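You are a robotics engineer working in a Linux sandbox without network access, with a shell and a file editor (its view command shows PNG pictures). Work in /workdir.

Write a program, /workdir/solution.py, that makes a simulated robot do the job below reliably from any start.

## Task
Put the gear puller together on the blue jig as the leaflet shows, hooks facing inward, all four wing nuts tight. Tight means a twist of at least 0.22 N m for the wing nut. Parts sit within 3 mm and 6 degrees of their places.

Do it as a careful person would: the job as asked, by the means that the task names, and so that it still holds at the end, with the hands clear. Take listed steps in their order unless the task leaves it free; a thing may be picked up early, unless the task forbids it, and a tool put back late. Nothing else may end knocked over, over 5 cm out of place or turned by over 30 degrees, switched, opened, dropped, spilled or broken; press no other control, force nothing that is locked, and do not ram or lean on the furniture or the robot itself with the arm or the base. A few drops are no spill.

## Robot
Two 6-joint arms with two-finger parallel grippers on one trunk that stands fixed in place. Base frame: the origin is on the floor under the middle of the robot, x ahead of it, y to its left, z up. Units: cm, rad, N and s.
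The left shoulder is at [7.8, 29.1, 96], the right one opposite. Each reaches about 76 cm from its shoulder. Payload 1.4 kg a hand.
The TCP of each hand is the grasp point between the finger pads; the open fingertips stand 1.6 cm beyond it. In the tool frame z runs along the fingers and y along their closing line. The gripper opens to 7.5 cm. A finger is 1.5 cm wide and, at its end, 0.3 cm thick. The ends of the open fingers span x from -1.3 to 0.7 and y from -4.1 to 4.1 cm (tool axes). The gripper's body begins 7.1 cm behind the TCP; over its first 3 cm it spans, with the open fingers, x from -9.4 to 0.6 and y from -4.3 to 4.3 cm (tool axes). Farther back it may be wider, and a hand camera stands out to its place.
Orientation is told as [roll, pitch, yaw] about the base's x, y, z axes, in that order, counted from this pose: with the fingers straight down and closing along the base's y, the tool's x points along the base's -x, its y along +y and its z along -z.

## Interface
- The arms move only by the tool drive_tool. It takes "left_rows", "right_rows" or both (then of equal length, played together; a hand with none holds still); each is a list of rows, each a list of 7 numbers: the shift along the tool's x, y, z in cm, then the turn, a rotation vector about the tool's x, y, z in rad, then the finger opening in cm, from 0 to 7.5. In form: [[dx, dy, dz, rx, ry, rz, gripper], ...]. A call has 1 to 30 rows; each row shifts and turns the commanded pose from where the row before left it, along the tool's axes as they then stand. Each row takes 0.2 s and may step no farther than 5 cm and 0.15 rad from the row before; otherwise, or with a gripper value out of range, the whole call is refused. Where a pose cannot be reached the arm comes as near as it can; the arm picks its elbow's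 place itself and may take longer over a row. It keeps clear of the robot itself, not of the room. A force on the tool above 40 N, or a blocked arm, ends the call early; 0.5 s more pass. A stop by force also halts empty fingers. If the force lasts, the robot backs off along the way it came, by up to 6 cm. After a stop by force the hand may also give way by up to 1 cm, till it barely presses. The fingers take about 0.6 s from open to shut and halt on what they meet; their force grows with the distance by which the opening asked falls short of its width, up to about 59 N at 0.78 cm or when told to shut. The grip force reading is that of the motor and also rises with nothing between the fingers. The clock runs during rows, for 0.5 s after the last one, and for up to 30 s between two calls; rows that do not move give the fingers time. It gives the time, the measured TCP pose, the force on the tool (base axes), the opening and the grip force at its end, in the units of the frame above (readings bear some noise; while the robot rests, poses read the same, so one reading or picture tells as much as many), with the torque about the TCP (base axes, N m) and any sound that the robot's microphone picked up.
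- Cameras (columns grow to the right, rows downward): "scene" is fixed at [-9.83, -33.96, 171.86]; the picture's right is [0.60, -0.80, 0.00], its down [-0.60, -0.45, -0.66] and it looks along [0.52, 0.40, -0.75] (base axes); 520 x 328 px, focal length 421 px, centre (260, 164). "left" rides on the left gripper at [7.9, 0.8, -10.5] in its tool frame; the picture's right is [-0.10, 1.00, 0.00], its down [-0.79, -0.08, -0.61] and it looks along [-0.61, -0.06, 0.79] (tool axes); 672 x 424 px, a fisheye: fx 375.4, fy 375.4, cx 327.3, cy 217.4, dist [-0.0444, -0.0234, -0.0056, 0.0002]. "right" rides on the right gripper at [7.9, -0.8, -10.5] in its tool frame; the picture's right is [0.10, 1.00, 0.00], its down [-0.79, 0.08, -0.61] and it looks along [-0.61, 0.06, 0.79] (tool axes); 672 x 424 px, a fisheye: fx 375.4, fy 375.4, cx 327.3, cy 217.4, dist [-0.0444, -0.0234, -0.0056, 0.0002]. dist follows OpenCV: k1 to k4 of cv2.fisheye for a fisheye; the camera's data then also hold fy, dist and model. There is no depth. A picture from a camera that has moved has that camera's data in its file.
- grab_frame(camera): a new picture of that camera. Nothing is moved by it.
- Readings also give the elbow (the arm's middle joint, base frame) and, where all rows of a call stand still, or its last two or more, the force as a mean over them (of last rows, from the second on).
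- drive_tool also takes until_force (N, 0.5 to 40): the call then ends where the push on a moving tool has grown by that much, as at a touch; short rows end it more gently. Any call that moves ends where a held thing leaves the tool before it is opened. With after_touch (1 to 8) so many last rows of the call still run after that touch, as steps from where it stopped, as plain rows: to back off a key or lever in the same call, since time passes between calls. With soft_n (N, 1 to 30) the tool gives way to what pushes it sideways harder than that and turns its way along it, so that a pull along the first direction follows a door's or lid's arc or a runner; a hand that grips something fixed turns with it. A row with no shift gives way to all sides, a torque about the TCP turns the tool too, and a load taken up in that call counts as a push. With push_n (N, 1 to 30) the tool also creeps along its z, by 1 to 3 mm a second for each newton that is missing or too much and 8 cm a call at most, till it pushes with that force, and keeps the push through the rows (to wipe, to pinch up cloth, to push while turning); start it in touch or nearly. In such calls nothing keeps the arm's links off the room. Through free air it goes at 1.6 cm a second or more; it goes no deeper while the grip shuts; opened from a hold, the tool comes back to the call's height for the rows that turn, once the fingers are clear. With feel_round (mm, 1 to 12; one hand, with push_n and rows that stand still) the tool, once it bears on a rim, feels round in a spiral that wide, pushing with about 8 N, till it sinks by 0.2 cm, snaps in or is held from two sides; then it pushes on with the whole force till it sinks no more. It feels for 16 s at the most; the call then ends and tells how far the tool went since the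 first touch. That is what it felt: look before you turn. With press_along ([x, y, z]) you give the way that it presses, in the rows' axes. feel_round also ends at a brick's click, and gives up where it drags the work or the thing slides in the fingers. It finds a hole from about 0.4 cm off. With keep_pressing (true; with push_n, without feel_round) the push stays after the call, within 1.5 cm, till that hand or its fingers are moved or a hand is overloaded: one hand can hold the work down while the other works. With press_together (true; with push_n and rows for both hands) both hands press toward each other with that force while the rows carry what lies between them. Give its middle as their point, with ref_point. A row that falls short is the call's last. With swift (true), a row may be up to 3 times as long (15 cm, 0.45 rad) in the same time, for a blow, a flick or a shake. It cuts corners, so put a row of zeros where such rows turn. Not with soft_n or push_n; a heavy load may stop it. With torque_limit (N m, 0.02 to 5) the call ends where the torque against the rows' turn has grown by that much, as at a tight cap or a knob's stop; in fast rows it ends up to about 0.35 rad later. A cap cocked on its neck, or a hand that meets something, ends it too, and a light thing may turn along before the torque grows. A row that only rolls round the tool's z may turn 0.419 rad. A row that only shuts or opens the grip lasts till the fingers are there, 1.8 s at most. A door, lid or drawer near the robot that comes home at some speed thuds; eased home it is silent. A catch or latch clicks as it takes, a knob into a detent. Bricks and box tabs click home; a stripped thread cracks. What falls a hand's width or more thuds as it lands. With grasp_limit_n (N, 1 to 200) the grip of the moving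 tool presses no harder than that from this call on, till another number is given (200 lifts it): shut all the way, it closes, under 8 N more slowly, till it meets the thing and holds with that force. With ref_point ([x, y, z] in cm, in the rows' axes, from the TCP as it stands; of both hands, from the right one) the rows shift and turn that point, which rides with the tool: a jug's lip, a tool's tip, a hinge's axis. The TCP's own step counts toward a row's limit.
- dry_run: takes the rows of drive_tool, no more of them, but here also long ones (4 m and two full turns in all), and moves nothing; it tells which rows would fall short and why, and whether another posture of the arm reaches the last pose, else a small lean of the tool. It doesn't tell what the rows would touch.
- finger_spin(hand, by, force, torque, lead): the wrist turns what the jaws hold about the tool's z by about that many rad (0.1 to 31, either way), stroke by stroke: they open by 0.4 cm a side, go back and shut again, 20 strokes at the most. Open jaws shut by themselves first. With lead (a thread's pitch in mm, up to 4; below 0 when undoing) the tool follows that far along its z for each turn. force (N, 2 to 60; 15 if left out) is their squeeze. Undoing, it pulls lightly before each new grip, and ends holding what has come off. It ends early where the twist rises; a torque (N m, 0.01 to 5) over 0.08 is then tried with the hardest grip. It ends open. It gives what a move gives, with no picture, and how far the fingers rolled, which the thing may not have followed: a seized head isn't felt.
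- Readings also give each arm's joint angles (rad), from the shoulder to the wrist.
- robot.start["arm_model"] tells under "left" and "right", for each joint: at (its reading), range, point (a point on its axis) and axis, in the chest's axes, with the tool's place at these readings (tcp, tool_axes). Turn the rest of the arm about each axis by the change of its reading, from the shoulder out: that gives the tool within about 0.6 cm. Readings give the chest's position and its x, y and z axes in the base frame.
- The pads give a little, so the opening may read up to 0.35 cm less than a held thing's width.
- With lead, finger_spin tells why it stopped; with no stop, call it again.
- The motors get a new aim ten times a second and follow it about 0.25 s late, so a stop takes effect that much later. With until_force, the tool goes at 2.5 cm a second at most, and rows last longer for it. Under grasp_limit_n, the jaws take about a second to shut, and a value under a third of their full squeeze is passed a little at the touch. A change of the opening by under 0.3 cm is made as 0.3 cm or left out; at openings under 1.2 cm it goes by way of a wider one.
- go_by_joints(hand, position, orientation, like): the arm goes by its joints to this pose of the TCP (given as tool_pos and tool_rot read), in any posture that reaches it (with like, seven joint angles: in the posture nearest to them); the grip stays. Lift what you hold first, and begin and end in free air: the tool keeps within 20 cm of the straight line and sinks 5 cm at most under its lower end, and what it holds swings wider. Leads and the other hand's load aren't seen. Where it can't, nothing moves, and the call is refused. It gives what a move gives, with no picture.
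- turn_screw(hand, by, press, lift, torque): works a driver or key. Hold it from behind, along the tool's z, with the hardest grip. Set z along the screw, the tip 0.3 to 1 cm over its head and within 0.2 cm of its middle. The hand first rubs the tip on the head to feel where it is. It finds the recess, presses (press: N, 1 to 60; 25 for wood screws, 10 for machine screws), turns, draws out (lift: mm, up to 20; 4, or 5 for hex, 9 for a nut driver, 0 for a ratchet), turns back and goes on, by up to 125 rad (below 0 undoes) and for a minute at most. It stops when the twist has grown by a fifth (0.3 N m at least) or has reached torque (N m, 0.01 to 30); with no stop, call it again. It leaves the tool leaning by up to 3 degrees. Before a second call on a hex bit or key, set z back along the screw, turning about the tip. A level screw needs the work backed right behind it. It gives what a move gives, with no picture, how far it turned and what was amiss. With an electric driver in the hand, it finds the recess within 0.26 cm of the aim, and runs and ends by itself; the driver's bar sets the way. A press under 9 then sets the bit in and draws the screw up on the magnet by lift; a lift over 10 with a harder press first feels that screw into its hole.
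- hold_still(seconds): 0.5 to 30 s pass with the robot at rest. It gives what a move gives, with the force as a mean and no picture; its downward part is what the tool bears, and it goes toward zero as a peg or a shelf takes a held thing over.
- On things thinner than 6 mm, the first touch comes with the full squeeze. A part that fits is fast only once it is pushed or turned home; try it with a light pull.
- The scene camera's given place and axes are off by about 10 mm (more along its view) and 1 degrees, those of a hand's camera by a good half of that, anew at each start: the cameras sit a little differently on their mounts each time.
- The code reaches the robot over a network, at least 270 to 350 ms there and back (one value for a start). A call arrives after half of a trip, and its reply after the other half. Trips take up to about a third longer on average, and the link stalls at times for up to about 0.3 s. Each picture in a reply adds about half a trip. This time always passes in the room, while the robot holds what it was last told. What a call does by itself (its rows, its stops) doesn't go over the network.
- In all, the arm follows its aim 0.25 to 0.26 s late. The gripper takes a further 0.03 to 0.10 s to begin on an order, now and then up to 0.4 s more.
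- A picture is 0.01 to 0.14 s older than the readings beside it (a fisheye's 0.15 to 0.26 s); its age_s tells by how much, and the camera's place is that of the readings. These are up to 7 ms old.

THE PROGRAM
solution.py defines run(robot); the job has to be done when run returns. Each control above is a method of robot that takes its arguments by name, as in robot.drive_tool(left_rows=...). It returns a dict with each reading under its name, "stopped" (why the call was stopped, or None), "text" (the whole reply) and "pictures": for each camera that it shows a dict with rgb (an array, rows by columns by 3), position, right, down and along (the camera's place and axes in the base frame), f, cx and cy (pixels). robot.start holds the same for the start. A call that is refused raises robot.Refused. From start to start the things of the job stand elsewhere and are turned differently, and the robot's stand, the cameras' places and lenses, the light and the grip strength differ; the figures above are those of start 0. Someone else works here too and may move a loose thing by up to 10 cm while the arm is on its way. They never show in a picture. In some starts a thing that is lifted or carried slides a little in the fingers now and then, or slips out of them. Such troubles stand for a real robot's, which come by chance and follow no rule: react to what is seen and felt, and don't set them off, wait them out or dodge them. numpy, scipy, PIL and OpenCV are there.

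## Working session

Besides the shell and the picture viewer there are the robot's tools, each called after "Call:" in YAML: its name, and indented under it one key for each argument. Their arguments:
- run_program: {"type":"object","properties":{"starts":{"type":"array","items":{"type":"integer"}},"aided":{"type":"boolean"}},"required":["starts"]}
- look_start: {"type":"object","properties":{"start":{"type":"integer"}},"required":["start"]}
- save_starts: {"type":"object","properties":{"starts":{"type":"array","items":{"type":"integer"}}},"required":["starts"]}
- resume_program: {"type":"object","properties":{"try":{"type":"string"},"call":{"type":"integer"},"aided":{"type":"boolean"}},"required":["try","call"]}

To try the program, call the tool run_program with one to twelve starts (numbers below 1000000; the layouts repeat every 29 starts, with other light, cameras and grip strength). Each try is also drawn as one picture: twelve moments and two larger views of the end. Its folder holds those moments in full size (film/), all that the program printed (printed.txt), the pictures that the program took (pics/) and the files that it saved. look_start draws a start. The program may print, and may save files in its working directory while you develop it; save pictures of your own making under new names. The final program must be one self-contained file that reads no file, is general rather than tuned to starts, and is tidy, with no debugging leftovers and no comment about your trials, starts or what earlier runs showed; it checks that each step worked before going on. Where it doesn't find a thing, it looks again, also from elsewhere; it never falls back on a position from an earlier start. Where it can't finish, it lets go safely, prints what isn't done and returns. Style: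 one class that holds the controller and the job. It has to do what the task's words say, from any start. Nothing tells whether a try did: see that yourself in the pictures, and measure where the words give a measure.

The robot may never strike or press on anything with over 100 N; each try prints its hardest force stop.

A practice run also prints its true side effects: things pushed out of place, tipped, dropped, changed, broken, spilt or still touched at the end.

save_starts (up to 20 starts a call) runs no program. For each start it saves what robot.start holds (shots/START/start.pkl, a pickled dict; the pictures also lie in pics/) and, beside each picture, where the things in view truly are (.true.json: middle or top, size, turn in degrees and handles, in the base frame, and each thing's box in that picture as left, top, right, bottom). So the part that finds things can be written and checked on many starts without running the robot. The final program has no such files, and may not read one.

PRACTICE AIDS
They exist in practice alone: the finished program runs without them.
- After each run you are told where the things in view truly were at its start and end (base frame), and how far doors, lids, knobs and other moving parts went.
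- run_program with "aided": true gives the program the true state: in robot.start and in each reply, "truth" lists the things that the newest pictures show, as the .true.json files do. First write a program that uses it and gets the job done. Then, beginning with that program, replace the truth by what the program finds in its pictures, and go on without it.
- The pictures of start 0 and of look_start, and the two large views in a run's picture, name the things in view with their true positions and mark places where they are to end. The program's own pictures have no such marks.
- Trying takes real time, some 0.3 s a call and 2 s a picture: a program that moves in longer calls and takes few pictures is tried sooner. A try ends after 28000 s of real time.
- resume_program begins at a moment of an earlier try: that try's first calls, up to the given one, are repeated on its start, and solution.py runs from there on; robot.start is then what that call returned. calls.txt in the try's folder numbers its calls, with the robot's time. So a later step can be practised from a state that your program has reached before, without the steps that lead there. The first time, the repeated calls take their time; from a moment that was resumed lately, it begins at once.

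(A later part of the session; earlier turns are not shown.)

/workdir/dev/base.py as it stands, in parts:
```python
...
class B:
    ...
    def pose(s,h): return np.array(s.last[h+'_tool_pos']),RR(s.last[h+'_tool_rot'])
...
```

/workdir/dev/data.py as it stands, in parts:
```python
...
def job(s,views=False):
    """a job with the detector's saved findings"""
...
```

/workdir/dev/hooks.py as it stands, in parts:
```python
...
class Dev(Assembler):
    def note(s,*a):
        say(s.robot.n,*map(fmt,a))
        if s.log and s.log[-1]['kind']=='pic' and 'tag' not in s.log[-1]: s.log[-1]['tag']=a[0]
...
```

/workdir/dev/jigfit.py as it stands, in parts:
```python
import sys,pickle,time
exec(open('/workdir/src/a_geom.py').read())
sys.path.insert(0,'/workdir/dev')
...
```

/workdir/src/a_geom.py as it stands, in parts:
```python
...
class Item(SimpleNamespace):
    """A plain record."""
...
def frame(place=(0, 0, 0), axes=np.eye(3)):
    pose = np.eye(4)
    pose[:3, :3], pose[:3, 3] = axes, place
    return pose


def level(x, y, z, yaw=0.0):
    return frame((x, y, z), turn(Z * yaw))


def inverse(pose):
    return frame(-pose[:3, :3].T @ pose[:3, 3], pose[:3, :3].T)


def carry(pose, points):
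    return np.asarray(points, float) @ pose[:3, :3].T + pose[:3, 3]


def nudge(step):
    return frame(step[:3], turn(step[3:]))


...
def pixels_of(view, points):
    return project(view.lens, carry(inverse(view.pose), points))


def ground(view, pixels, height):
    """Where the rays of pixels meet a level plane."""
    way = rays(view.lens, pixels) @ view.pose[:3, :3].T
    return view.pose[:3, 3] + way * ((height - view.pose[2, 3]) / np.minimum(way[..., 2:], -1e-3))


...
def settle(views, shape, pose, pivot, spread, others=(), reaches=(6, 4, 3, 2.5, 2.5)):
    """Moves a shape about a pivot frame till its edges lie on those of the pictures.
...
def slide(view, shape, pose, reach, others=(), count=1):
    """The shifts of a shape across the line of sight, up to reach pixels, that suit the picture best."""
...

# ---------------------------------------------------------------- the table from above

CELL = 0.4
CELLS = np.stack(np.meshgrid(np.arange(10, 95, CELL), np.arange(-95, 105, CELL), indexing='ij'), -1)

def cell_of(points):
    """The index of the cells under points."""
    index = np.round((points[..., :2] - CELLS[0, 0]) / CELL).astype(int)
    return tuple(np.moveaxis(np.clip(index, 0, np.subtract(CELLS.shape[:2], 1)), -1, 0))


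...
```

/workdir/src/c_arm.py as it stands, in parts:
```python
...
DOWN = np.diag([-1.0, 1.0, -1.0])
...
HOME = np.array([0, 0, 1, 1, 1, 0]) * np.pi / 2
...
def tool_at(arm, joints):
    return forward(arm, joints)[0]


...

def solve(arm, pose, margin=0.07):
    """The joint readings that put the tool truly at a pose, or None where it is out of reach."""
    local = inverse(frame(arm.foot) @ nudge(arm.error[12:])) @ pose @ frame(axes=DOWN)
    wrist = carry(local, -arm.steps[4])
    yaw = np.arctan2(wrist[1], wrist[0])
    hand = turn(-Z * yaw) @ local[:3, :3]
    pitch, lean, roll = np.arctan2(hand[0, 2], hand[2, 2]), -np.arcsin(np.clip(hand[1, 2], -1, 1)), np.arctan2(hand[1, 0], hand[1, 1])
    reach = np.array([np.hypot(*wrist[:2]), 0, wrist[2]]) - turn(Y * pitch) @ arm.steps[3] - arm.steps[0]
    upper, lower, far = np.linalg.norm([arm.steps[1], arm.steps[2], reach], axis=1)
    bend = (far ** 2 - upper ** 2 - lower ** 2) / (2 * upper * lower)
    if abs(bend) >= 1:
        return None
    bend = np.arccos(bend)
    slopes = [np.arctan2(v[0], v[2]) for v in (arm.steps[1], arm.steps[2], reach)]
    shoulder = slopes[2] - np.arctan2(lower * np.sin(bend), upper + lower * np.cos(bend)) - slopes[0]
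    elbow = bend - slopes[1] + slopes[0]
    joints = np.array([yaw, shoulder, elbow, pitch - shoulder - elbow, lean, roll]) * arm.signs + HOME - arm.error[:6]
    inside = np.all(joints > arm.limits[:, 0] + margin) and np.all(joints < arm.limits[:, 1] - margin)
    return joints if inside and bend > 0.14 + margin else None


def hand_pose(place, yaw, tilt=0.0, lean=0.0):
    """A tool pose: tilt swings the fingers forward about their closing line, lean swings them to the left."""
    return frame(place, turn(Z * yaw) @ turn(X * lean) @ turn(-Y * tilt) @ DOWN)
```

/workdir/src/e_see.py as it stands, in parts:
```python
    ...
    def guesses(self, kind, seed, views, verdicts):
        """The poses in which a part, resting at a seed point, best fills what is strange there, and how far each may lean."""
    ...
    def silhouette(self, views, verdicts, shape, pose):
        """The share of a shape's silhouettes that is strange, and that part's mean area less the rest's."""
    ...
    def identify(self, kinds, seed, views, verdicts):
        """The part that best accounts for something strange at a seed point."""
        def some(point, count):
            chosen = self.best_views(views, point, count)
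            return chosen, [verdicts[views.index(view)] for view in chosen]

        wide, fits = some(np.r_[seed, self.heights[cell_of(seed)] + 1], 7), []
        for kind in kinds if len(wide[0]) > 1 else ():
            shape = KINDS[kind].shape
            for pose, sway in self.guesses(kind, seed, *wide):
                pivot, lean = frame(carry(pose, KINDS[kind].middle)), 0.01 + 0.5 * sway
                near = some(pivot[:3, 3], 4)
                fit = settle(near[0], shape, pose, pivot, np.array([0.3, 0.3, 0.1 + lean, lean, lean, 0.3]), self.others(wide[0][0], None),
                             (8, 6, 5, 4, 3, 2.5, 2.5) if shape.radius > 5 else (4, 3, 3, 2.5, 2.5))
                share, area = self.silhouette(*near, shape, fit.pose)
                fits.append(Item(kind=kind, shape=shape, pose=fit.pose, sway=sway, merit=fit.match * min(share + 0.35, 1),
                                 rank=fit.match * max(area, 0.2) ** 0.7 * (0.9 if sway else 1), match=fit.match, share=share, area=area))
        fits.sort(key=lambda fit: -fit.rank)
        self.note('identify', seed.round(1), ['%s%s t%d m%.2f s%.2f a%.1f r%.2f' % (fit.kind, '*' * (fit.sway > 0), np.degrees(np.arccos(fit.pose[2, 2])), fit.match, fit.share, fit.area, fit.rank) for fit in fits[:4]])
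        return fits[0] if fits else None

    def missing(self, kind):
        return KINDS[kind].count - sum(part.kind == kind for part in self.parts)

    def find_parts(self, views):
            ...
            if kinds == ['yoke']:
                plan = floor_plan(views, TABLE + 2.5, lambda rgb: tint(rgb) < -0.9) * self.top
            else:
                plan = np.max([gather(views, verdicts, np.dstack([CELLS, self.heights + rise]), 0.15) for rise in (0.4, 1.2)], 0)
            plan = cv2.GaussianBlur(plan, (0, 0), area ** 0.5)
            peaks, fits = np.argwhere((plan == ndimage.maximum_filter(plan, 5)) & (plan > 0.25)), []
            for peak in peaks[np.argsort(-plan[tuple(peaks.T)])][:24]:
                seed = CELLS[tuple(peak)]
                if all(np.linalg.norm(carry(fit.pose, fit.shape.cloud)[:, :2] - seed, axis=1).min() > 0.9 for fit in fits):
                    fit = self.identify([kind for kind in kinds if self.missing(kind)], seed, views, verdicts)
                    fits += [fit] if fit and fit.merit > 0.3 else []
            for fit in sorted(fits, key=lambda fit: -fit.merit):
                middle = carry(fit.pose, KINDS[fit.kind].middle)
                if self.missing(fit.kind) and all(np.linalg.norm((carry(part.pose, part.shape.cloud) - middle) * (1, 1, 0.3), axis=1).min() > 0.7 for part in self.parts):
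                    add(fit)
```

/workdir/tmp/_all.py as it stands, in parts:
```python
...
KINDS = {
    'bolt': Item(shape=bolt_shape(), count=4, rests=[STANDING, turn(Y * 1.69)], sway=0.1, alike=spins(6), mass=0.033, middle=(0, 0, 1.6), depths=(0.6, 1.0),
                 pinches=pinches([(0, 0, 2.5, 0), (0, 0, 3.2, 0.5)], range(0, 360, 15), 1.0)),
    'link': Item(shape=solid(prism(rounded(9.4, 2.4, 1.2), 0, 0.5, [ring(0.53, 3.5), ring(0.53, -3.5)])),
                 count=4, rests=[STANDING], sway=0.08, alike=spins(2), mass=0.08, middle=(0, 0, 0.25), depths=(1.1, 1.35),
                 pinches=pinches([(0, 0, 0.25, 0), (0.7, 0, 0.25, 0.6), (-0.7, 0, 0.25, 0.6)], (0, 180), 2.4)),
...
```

View /workdir/tmp/a.png

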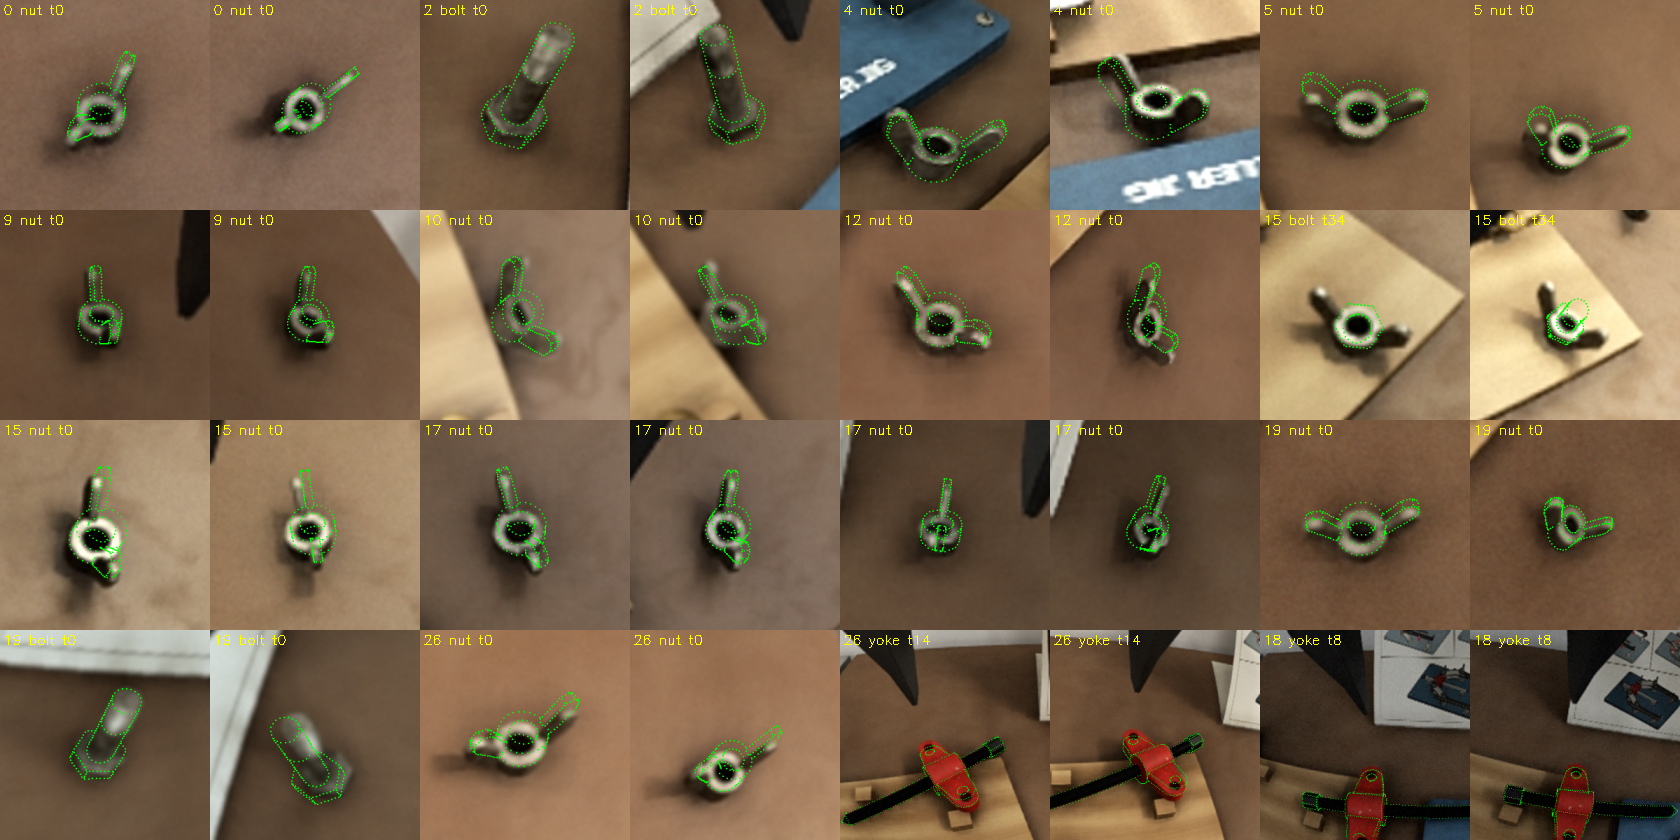

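```bash
cd /workdir; python3 - <<'E'
s=open('src/a_geom.py').read()
s=s.replace('''

# ---------------------------------------------------------------- the table from above
''','''

def refit(views, shape, pose, pivot, spread, others, reach, turns):
    """The best fit of a lying shape that may be turned, and shifted by up to reach pixels of the first view."""
    fits = [Item(pose=pose, match=0.0)]
    for angle in turns:
        start = level(*pivot, angle) @ frame(-pivot) @ pose
        for shift in slide(views[0], shape, start, reach, others, 2):
            place = ground(views[0], pixels_of(views[0], pivot + shift[:3, 3]), pivot[2])
            fits.append(settle(views, shape, frame(place - pivot) @ start, frame(place), spread, others, (4, 3, 3, 2.5, 2.5)))
    return max(fits, key=lambda fit: fit.match)


# ---------------------------------------------------------------- the table from above
''')
s=s.replace('''def carry(pose, points):
    return np.asarray(points, float) @ pose[:3, :3].T + pose[:3, 3]
''','''def carry(pose, points):
    """Points given in a frame, in the axes that the frame is given in; for many frames, the points of each."""
    if pose.ndim > 2:
        return points @ np.swapaxes(pose[..., :3, :3], -1, -2) + pose[..., None, :3, 3]
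    return np.asarray(points, float) @ pose[:3, :3].T + pose[:3, 3]
''')
open('src/a_geom.py','w').write(s)

s=open('src/e_see.py').read()
a=s.index("        wide, fits = some("); b=s.index("    def missing(")
s=s[:a]+'''        def rate(kind, pose, sway, turns=None):
            shape, pivot, lean = KINDS[kind].shape, carry(pose, KINDS[kind].middle), 0.01 + 0.5 * sway
            near, spread = some(pivot, 4), np.array([0.3, 0.3, 0.1 + lean, lean, lean, 0.3])
            if turns is None:
                fit = settle(near[0], shape, pose, frame(pivot), spread, others, (8, 6, 5, 4, 3, 2.5, 2.5) if shape.radius > 5 else (4, 3, 3, 2.5, 2.5))
            else:
                fit = refit(near[0], shape, pose, pivot, spread, others, 7.5, turns / shape.radius)
            share, area = self.silhouette(*near, shape, fit.pose)
            return Item(kind=kind, pose=fit.pose, sway=sway, merit=fit.match * min(share + 0.35, 1),
                        rank=fit.match * max(area, 0.2) ** 0.7 * (0.9 if sway else 1))

        wide, others = some(np.r_[seed, self.heights[cell_of(seed)] + 1], 7), self.others(views[0], None)
        fits = []
        for kind in kinds if len(wide[0]) > 1 else ():
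            rough = [rate(kind, pose, sway) for pose, sway in self.guesses(kind, seed, *wide)]
            best = max(rough, key=lambda fit: fit.rank, default=None)
            fits += [best, rate(kind, best.pose, best.sway, np.arange(-2, 3) * 0.4)] if best and best.merit > 0.15 else []
        self.note('identify', seed.round(1), ['%s%s t%d m%.2f r%.2f' % (fit.kind, '*' * (fit.sway > 0), np.degrees(np.arccos(fit.pose[2, 2])), fit.merit, fit.rank) for fit in fits])
        return max(fits, key=lambda fit: fit.rank, default=None)

'''+s[b:]
s=s.replace("carry(fit.pose, fit.shape.cloud)[:, :2] - seed","carry(fit.pose, KINDS[fit.kind].shape.cloud)[:, :2] - seed")
open('src/e_see.py','w').write(s)

s=open('src/c_arm.py').read()
a=s.index("def solve("); b=s.index("def hand_pose(")
s=s[:a]+'''def postures(arm, poses, margin):
    """The joint readings that put the tool truly at each of many poses; not a number where one is out of reach."""
    local = inverse(frame(arm.foot) @ nudge(arm.error[12:])) @ poses
    axes = local[..., :3, :3] * np.diag(DOWN)
    wrist = local[..., :3, 3] - axes @ arm.steps[4]
    yaw = np.arctan2(wrist[..., 1], wrist[..., 0])
    flat = (axes[..., 0, :] + 1j * axes[..., 1, :]) * np.exp(-1j * yaw)[..., None]
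    pitch = np.arctan2(flat[..., 2].real, axes[..., 2, 2])
    lean, roll = -np.arcsin(np.clip(flat[..., 2].imag, -1, 1)), np.arctan2(flat[..., 0].imag, flat[..., 1].imag)
    base, upper, lower, hand = arm.steps[:4, 2] + 1j * arm.steps[:4, 0]
    reach = wrist[..., 2] + 1j * np.hypot(wrist[..., 0], wrist[..., 1]) - hand * np.exp(1j * pitch) - base
    bend = np.arccos(np.clip((abs(reach) ** 2 - abs(upper) ** 2 - abs(lower) ** 2) / (2 * abs(upper * lower)), -1, 1))
    shoulder = np.angle(reach) - np.angle(abs(upper) + abs(lower) * np.exp(1j * bend)) - np.angle(upper)
    elbow = bend - np.angle(lower) + np.angle(upper)
    joints = np.stack([yaw, shoulder, elbow, pitch - shoulder - elbow, lean, roll], -1) * arm.signs + HOME - arm.error[:6]
    within = np.all((joints > arm.limits[:, 0] + margin) & (joints < arm.limits[:, 1] - margin), -1) & (bend > 0.14 + margin)
    return np.where(within[..., None], joints, np.nan)


def solve(arm, pose, margin=0.07):
    joints = postures(arm, pose, margin)
    return None if np.isnan(joints[0]) else joints


'''+s[b:]
open('src/c_arm.py','w').write(s)
E
export OMP_NUM_THREADS=1; cat > tmp/t.py <<'E'
exec(open('/workdir/dev/data.py').read())
j=job(3); a=j.arms[0]; print(a.limits.T,a.steps,a.signs,a.foot)
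r=np.random.default_rng(0)
for a in j.arms:
  for k in range(4):
    q=np.array([0.2,0.7,1.2,1.2,1.57,0])+r.normal(size=6)*0.3; print(solve(a,tool_at(a,q))-q)
E
python3 tmp/t.py;  (python3 dev/det.py 15 5 26 > tmp/o1.txt &  python3 dev/det.py 17 12 10 > tmp/o2.txt; wait); cat tmp/o1.txt tmp/o2.txt | sed 's/link:[^ ]* washer:[^ ]* //'
```

```text
[[-2.583 -1.536  0.035 -1.536  0.035 -2.059]
 [ 3.019  2.059  3.054  1.536  3.107  2.059]] [[  1.996  -0.      4.09 ]
 [ -0.002   0.     26.405]
 [ 24.506  -0.      5.998]
 [  0.      0.     -7.402]
 [ -4.401   0.    -16.621]] [-1.  1.  1.  1.  1.  1.] [ 6.   30.   91.91]
[ 0.  0.  0. -0.  0.  0.]
[-0.  0. -0.  0.  0. -0.]
[ 0.  0. -0.  0.  0.  0.]
15: t 3+41 n38 boards [[0.56, 0.62], [0.35, 0.73]] missing {'nut': 1}
   ?? bolt [26.0, -20.5, 76.0] t0 d=9.3 tilt=0.055057988534726564
   bolt:0.61,0.60,0.58,0.45 nut:0.72,0.57,0.56 jaw:0.77,0.76 yoke:0.73
5: t 3+28 n39 boards [[0.61, 0.72], [0.35, 0.63]] missing {}
   bolt:0.73,0.69,0.63,0.63 nut:0.68,0.68,0.67,0.66 jaw:0.85,0.64 yoke:0.78
26: t 3+43 n38 boards [[0.64, 0.66], [0.36, 0.65]] missing {}
   bolt:0.63,0.60,0.60,0.60 nut:0.76,0.74,0.71,0.65 jaw:0.71,0.70 yoke:0.73
17: t 3+28 n39 boards [[0.67, 0.71], [0.37, 0.67]] missing {}
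   bolt:0.69,0.65,0.62,0.57 nut:0.80,0.67,0.63,0.61 jaw:0.74,0.72 yoke:0.69
12: t 3+35 n38 boards [[0.56, 0.51], [0.28, 0.51]] missing {}
   bolt:0.70,0.68,0.66,0.57 nut:0.64,0.64,0.62,0.62 jaw:0.75,0.68 yoke:0.76
10: t 3+34 n37 boards [[0.54, 0.6], [0.38, 0.66]] missing {}
   bolt:0.65,0.64,0.64,0.54 nut:0.68,0.65,0.64,0.41 jaw:0.85,0.63 yoke:0.77Traceback (most recent call last):
  File "/workdir/tmp/t.py", line 6, in <module>
    q=np.array([0.2,0.7,1.2,1.2,1.57,0])+r.normal(size=6)*0.3; print(solve(a,tool_at(a,q))-q)
                                                                     ~~~~~~~~~~~~~~~~~~~~~^~
TypeError: unsupported operand type(s) for -: 'NoneType' and 'float'
```

```bash
cd /workdir; export OMP_NUM_THREADS=1; (python3 dev/det.py 15 | grep -v '\[\]' | grep -v jaw | head -20 > tmp/o1.txt & python3 dev/det.py 10 | grep -v '\[\]' | grep -v jaw | head -14 > tmp/o2.txt; wait); cat tmp/o1.txt tmp/o2.txt
```

```text
15: t 3+35 n38 boards [[0.56, 0.62], [0.35, 0.73]] missing {'nut': 1}
   ?? bolt [26.0, -20.5, 76.0] t0 d=9.3 tilt=0.055057988534726564
identify [58.8 15.4] ['yoke* t1 m0.72 r8.41', 'yoke* t1 m0.73 r8.44']
identify [ 38.8 -35. ] ['bolt* t27 m0.48 r0.73', 'bolt* t28 m0.50 r0.75', 'nut* t34 m0.52 r0.95', 'nut* t29 m0.54 r0.95']
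identify [ 32.8 -72.6] ['bolt t0 m0.42 r0.71', 'bolt t0 m0.43 r0.73', 'nut t0 m0.42 r0.79', 'nut t0 m0.72 r1.23']
identify [ 30.  -16.6] ['bolt t96 m0.33 r0.54', 'bolt t96 m0.33 r0.42', 'nut t0 m0.56 r1.18', 'nut t0 m0.56 r1.20']
identify [ 64.4 -49.8] ['bolt t0 m0.58 r1.15', 'bolt t0 m0.46 r0.78', 'nut t0 m0.37 r0.51', 'nut t0 m0.42 r0.62']
identify [ 26.4 -58.6] ['bolt* t33 m0.45 r0.54', 'bolt* t36 m0.40 r0.36', 'nut t0 m0.40 r0.46', 'nut t0 m0.51 r0.41']
identify [ 20.  -51.4] ['bolt t0 m0.60 r0.77', 'bolt t0 m0.61 r0.78', 'nut t122 m0.29 r0.38', 'nut t122 m0.29 r0.21']
identify [ 24.8 -29.8] ['bolt t0 m0.59 r0.71', 'bolt t0 m0.60 r0.71', 'nut t122 m0.21 r0.10', 'nut t122 m0.21 r0.10']
identify [ 27.2 -20.6] ['bolt t0 m0.43 r0.58', 'bolt t0 m0.44 r0.59', 'nut t0 m0.22 r0.11', 'nut t0 m0.22 r0.12']
identify [ 30.8 -63. ] ['bolt* t120 m0.16 r0.19', 'bolt* t119 m0.18 r0.13']
identify [ 66.8 -49.8] ['bolt t0 m0.58 r1.15', 'bolt t0 m0.46 r0.76', 'nut t0 m0.36 r0.50', 'nut t0 m0.43 r0.62']
identify [ 36.8 -40.6] ['bolt* t130 m0.15 r0.14', 'bolt* t129 m0.17 r0.11']
identify [ 47.2 -55.8] ['bolt* t123 m0.21 r0.18', 'bolt* t125 m0.26 r0.11', 'nut* t130 m0.26 r0.31', 'nut* t127 m0.30 r0.34']
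identify [ 35.2 -50.2] ['bolt* t67 m0.17 r0.07', 'bolt* t65 m0.25 r0.11', 'nut* t107 m0.17 r0.10', 'nut* t107 m0.19 r0.08']
identify [ 42.4 -32.6] ['bolt* t78 m0.38 r0.57', 'bolt* t76 m0.43 r0.70', 'nut t0 m0.40 r0.74', 'nut t0 m0.57 r1.08']
identify [ 33.6 -56.2] ['bolt* t120 m0.16 r0.18', 'bolt* t121 m0.22 r0.19', 'nut* t142 m0.30 r0.32', 'nut* t143 m0.30 r0.32']
10: t 3+31 n37 boards [[0.54, 0.6], [0.38, 0.66]] missing {}
identify [59.6 25.8] ['yoke* t5 m0.77 r8.08', 'yoke* t5 m0.77 r8.09']
identify [ 49.2 -15.8] ['bolt t0 m0.65 r1.62', 'bolt t0 m0.65 r1.62', 'nut* t49 m0.32 r0.53', 'nut* t50 m0.34 r0.60']
identify [ 52.8 -21.8] ['bolt t96 m0.35 r0.81', 'bolt t96 m0.38 r0.90', 'nut t0 m0.65 r1.78', 'nut t0 m0.65 r1.80']
identify [ 68.4 -10.6] ['bolt t0 m0.64 r1.70', 'bolt t0 m0.64 r1.71', 'nut t0 m0.31 r0.59', 'nut t0 m0.29 r0.47']
identify [ 66.  -38.2] ['bolt t96 m0.36 r0.64', 'bolt t96 m0.41 r0.76', 'nut t0 m0.68 r1.56', 'nut t0 m0.68 r1.56']
identify [ 65.2 -25.4] ['bolt t96 m0.34 r0.55', 'bolt t96 m0.39 r0.62', 'nut t0 m0.63 r1.53', 'nut t0 m0.64 r1.55']
identify [ 42.4 -29.4] ['bolt t0 m0.54 r0.85', 'bolt t0 m0.54 r0.85', 'nut t0 m0.23 r0.22', 'nut t0 m0.26 r0.22']
identify [ 42. -59.] ['bolt t96 m0.33 r0.49', 'bolt t96 m0.38 r0.51', 'nut t0 m0.41 r0.74', 'nut t0 m0.41 r0.75']
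identify [ 34.  -22.2] ['bolt t0 m0.63 r1.25', 'bolt t0 m0.64 r1.26', 'nut t0 m0.27 r0.32', 'nut t0 m0.27 r0.33']
identify [82.4 14.2] ['bolt t0 m0.27 r0.53', 'bolt t0 m0.21 r0.30', 'nut t0 m0.19 r0.24', 'nut t0 m0.20 r0.11']
identify [84.4 13.8] ['bolt t0 m0.21 r0.39', 'bolt t0 m0.25 r0.52']
identify [76.8 15. ] ['bolt t96 m0.25 r0.55', 'bolt t96 m0.22 r0.23', 'nut t122 m0.24 r0.26', 'nut t122 m0.28 r0.66']
identify [78.8 15. ] ['nut t0 m0.21 r0.29', 'nut t0 m0.20 r0.12']
```

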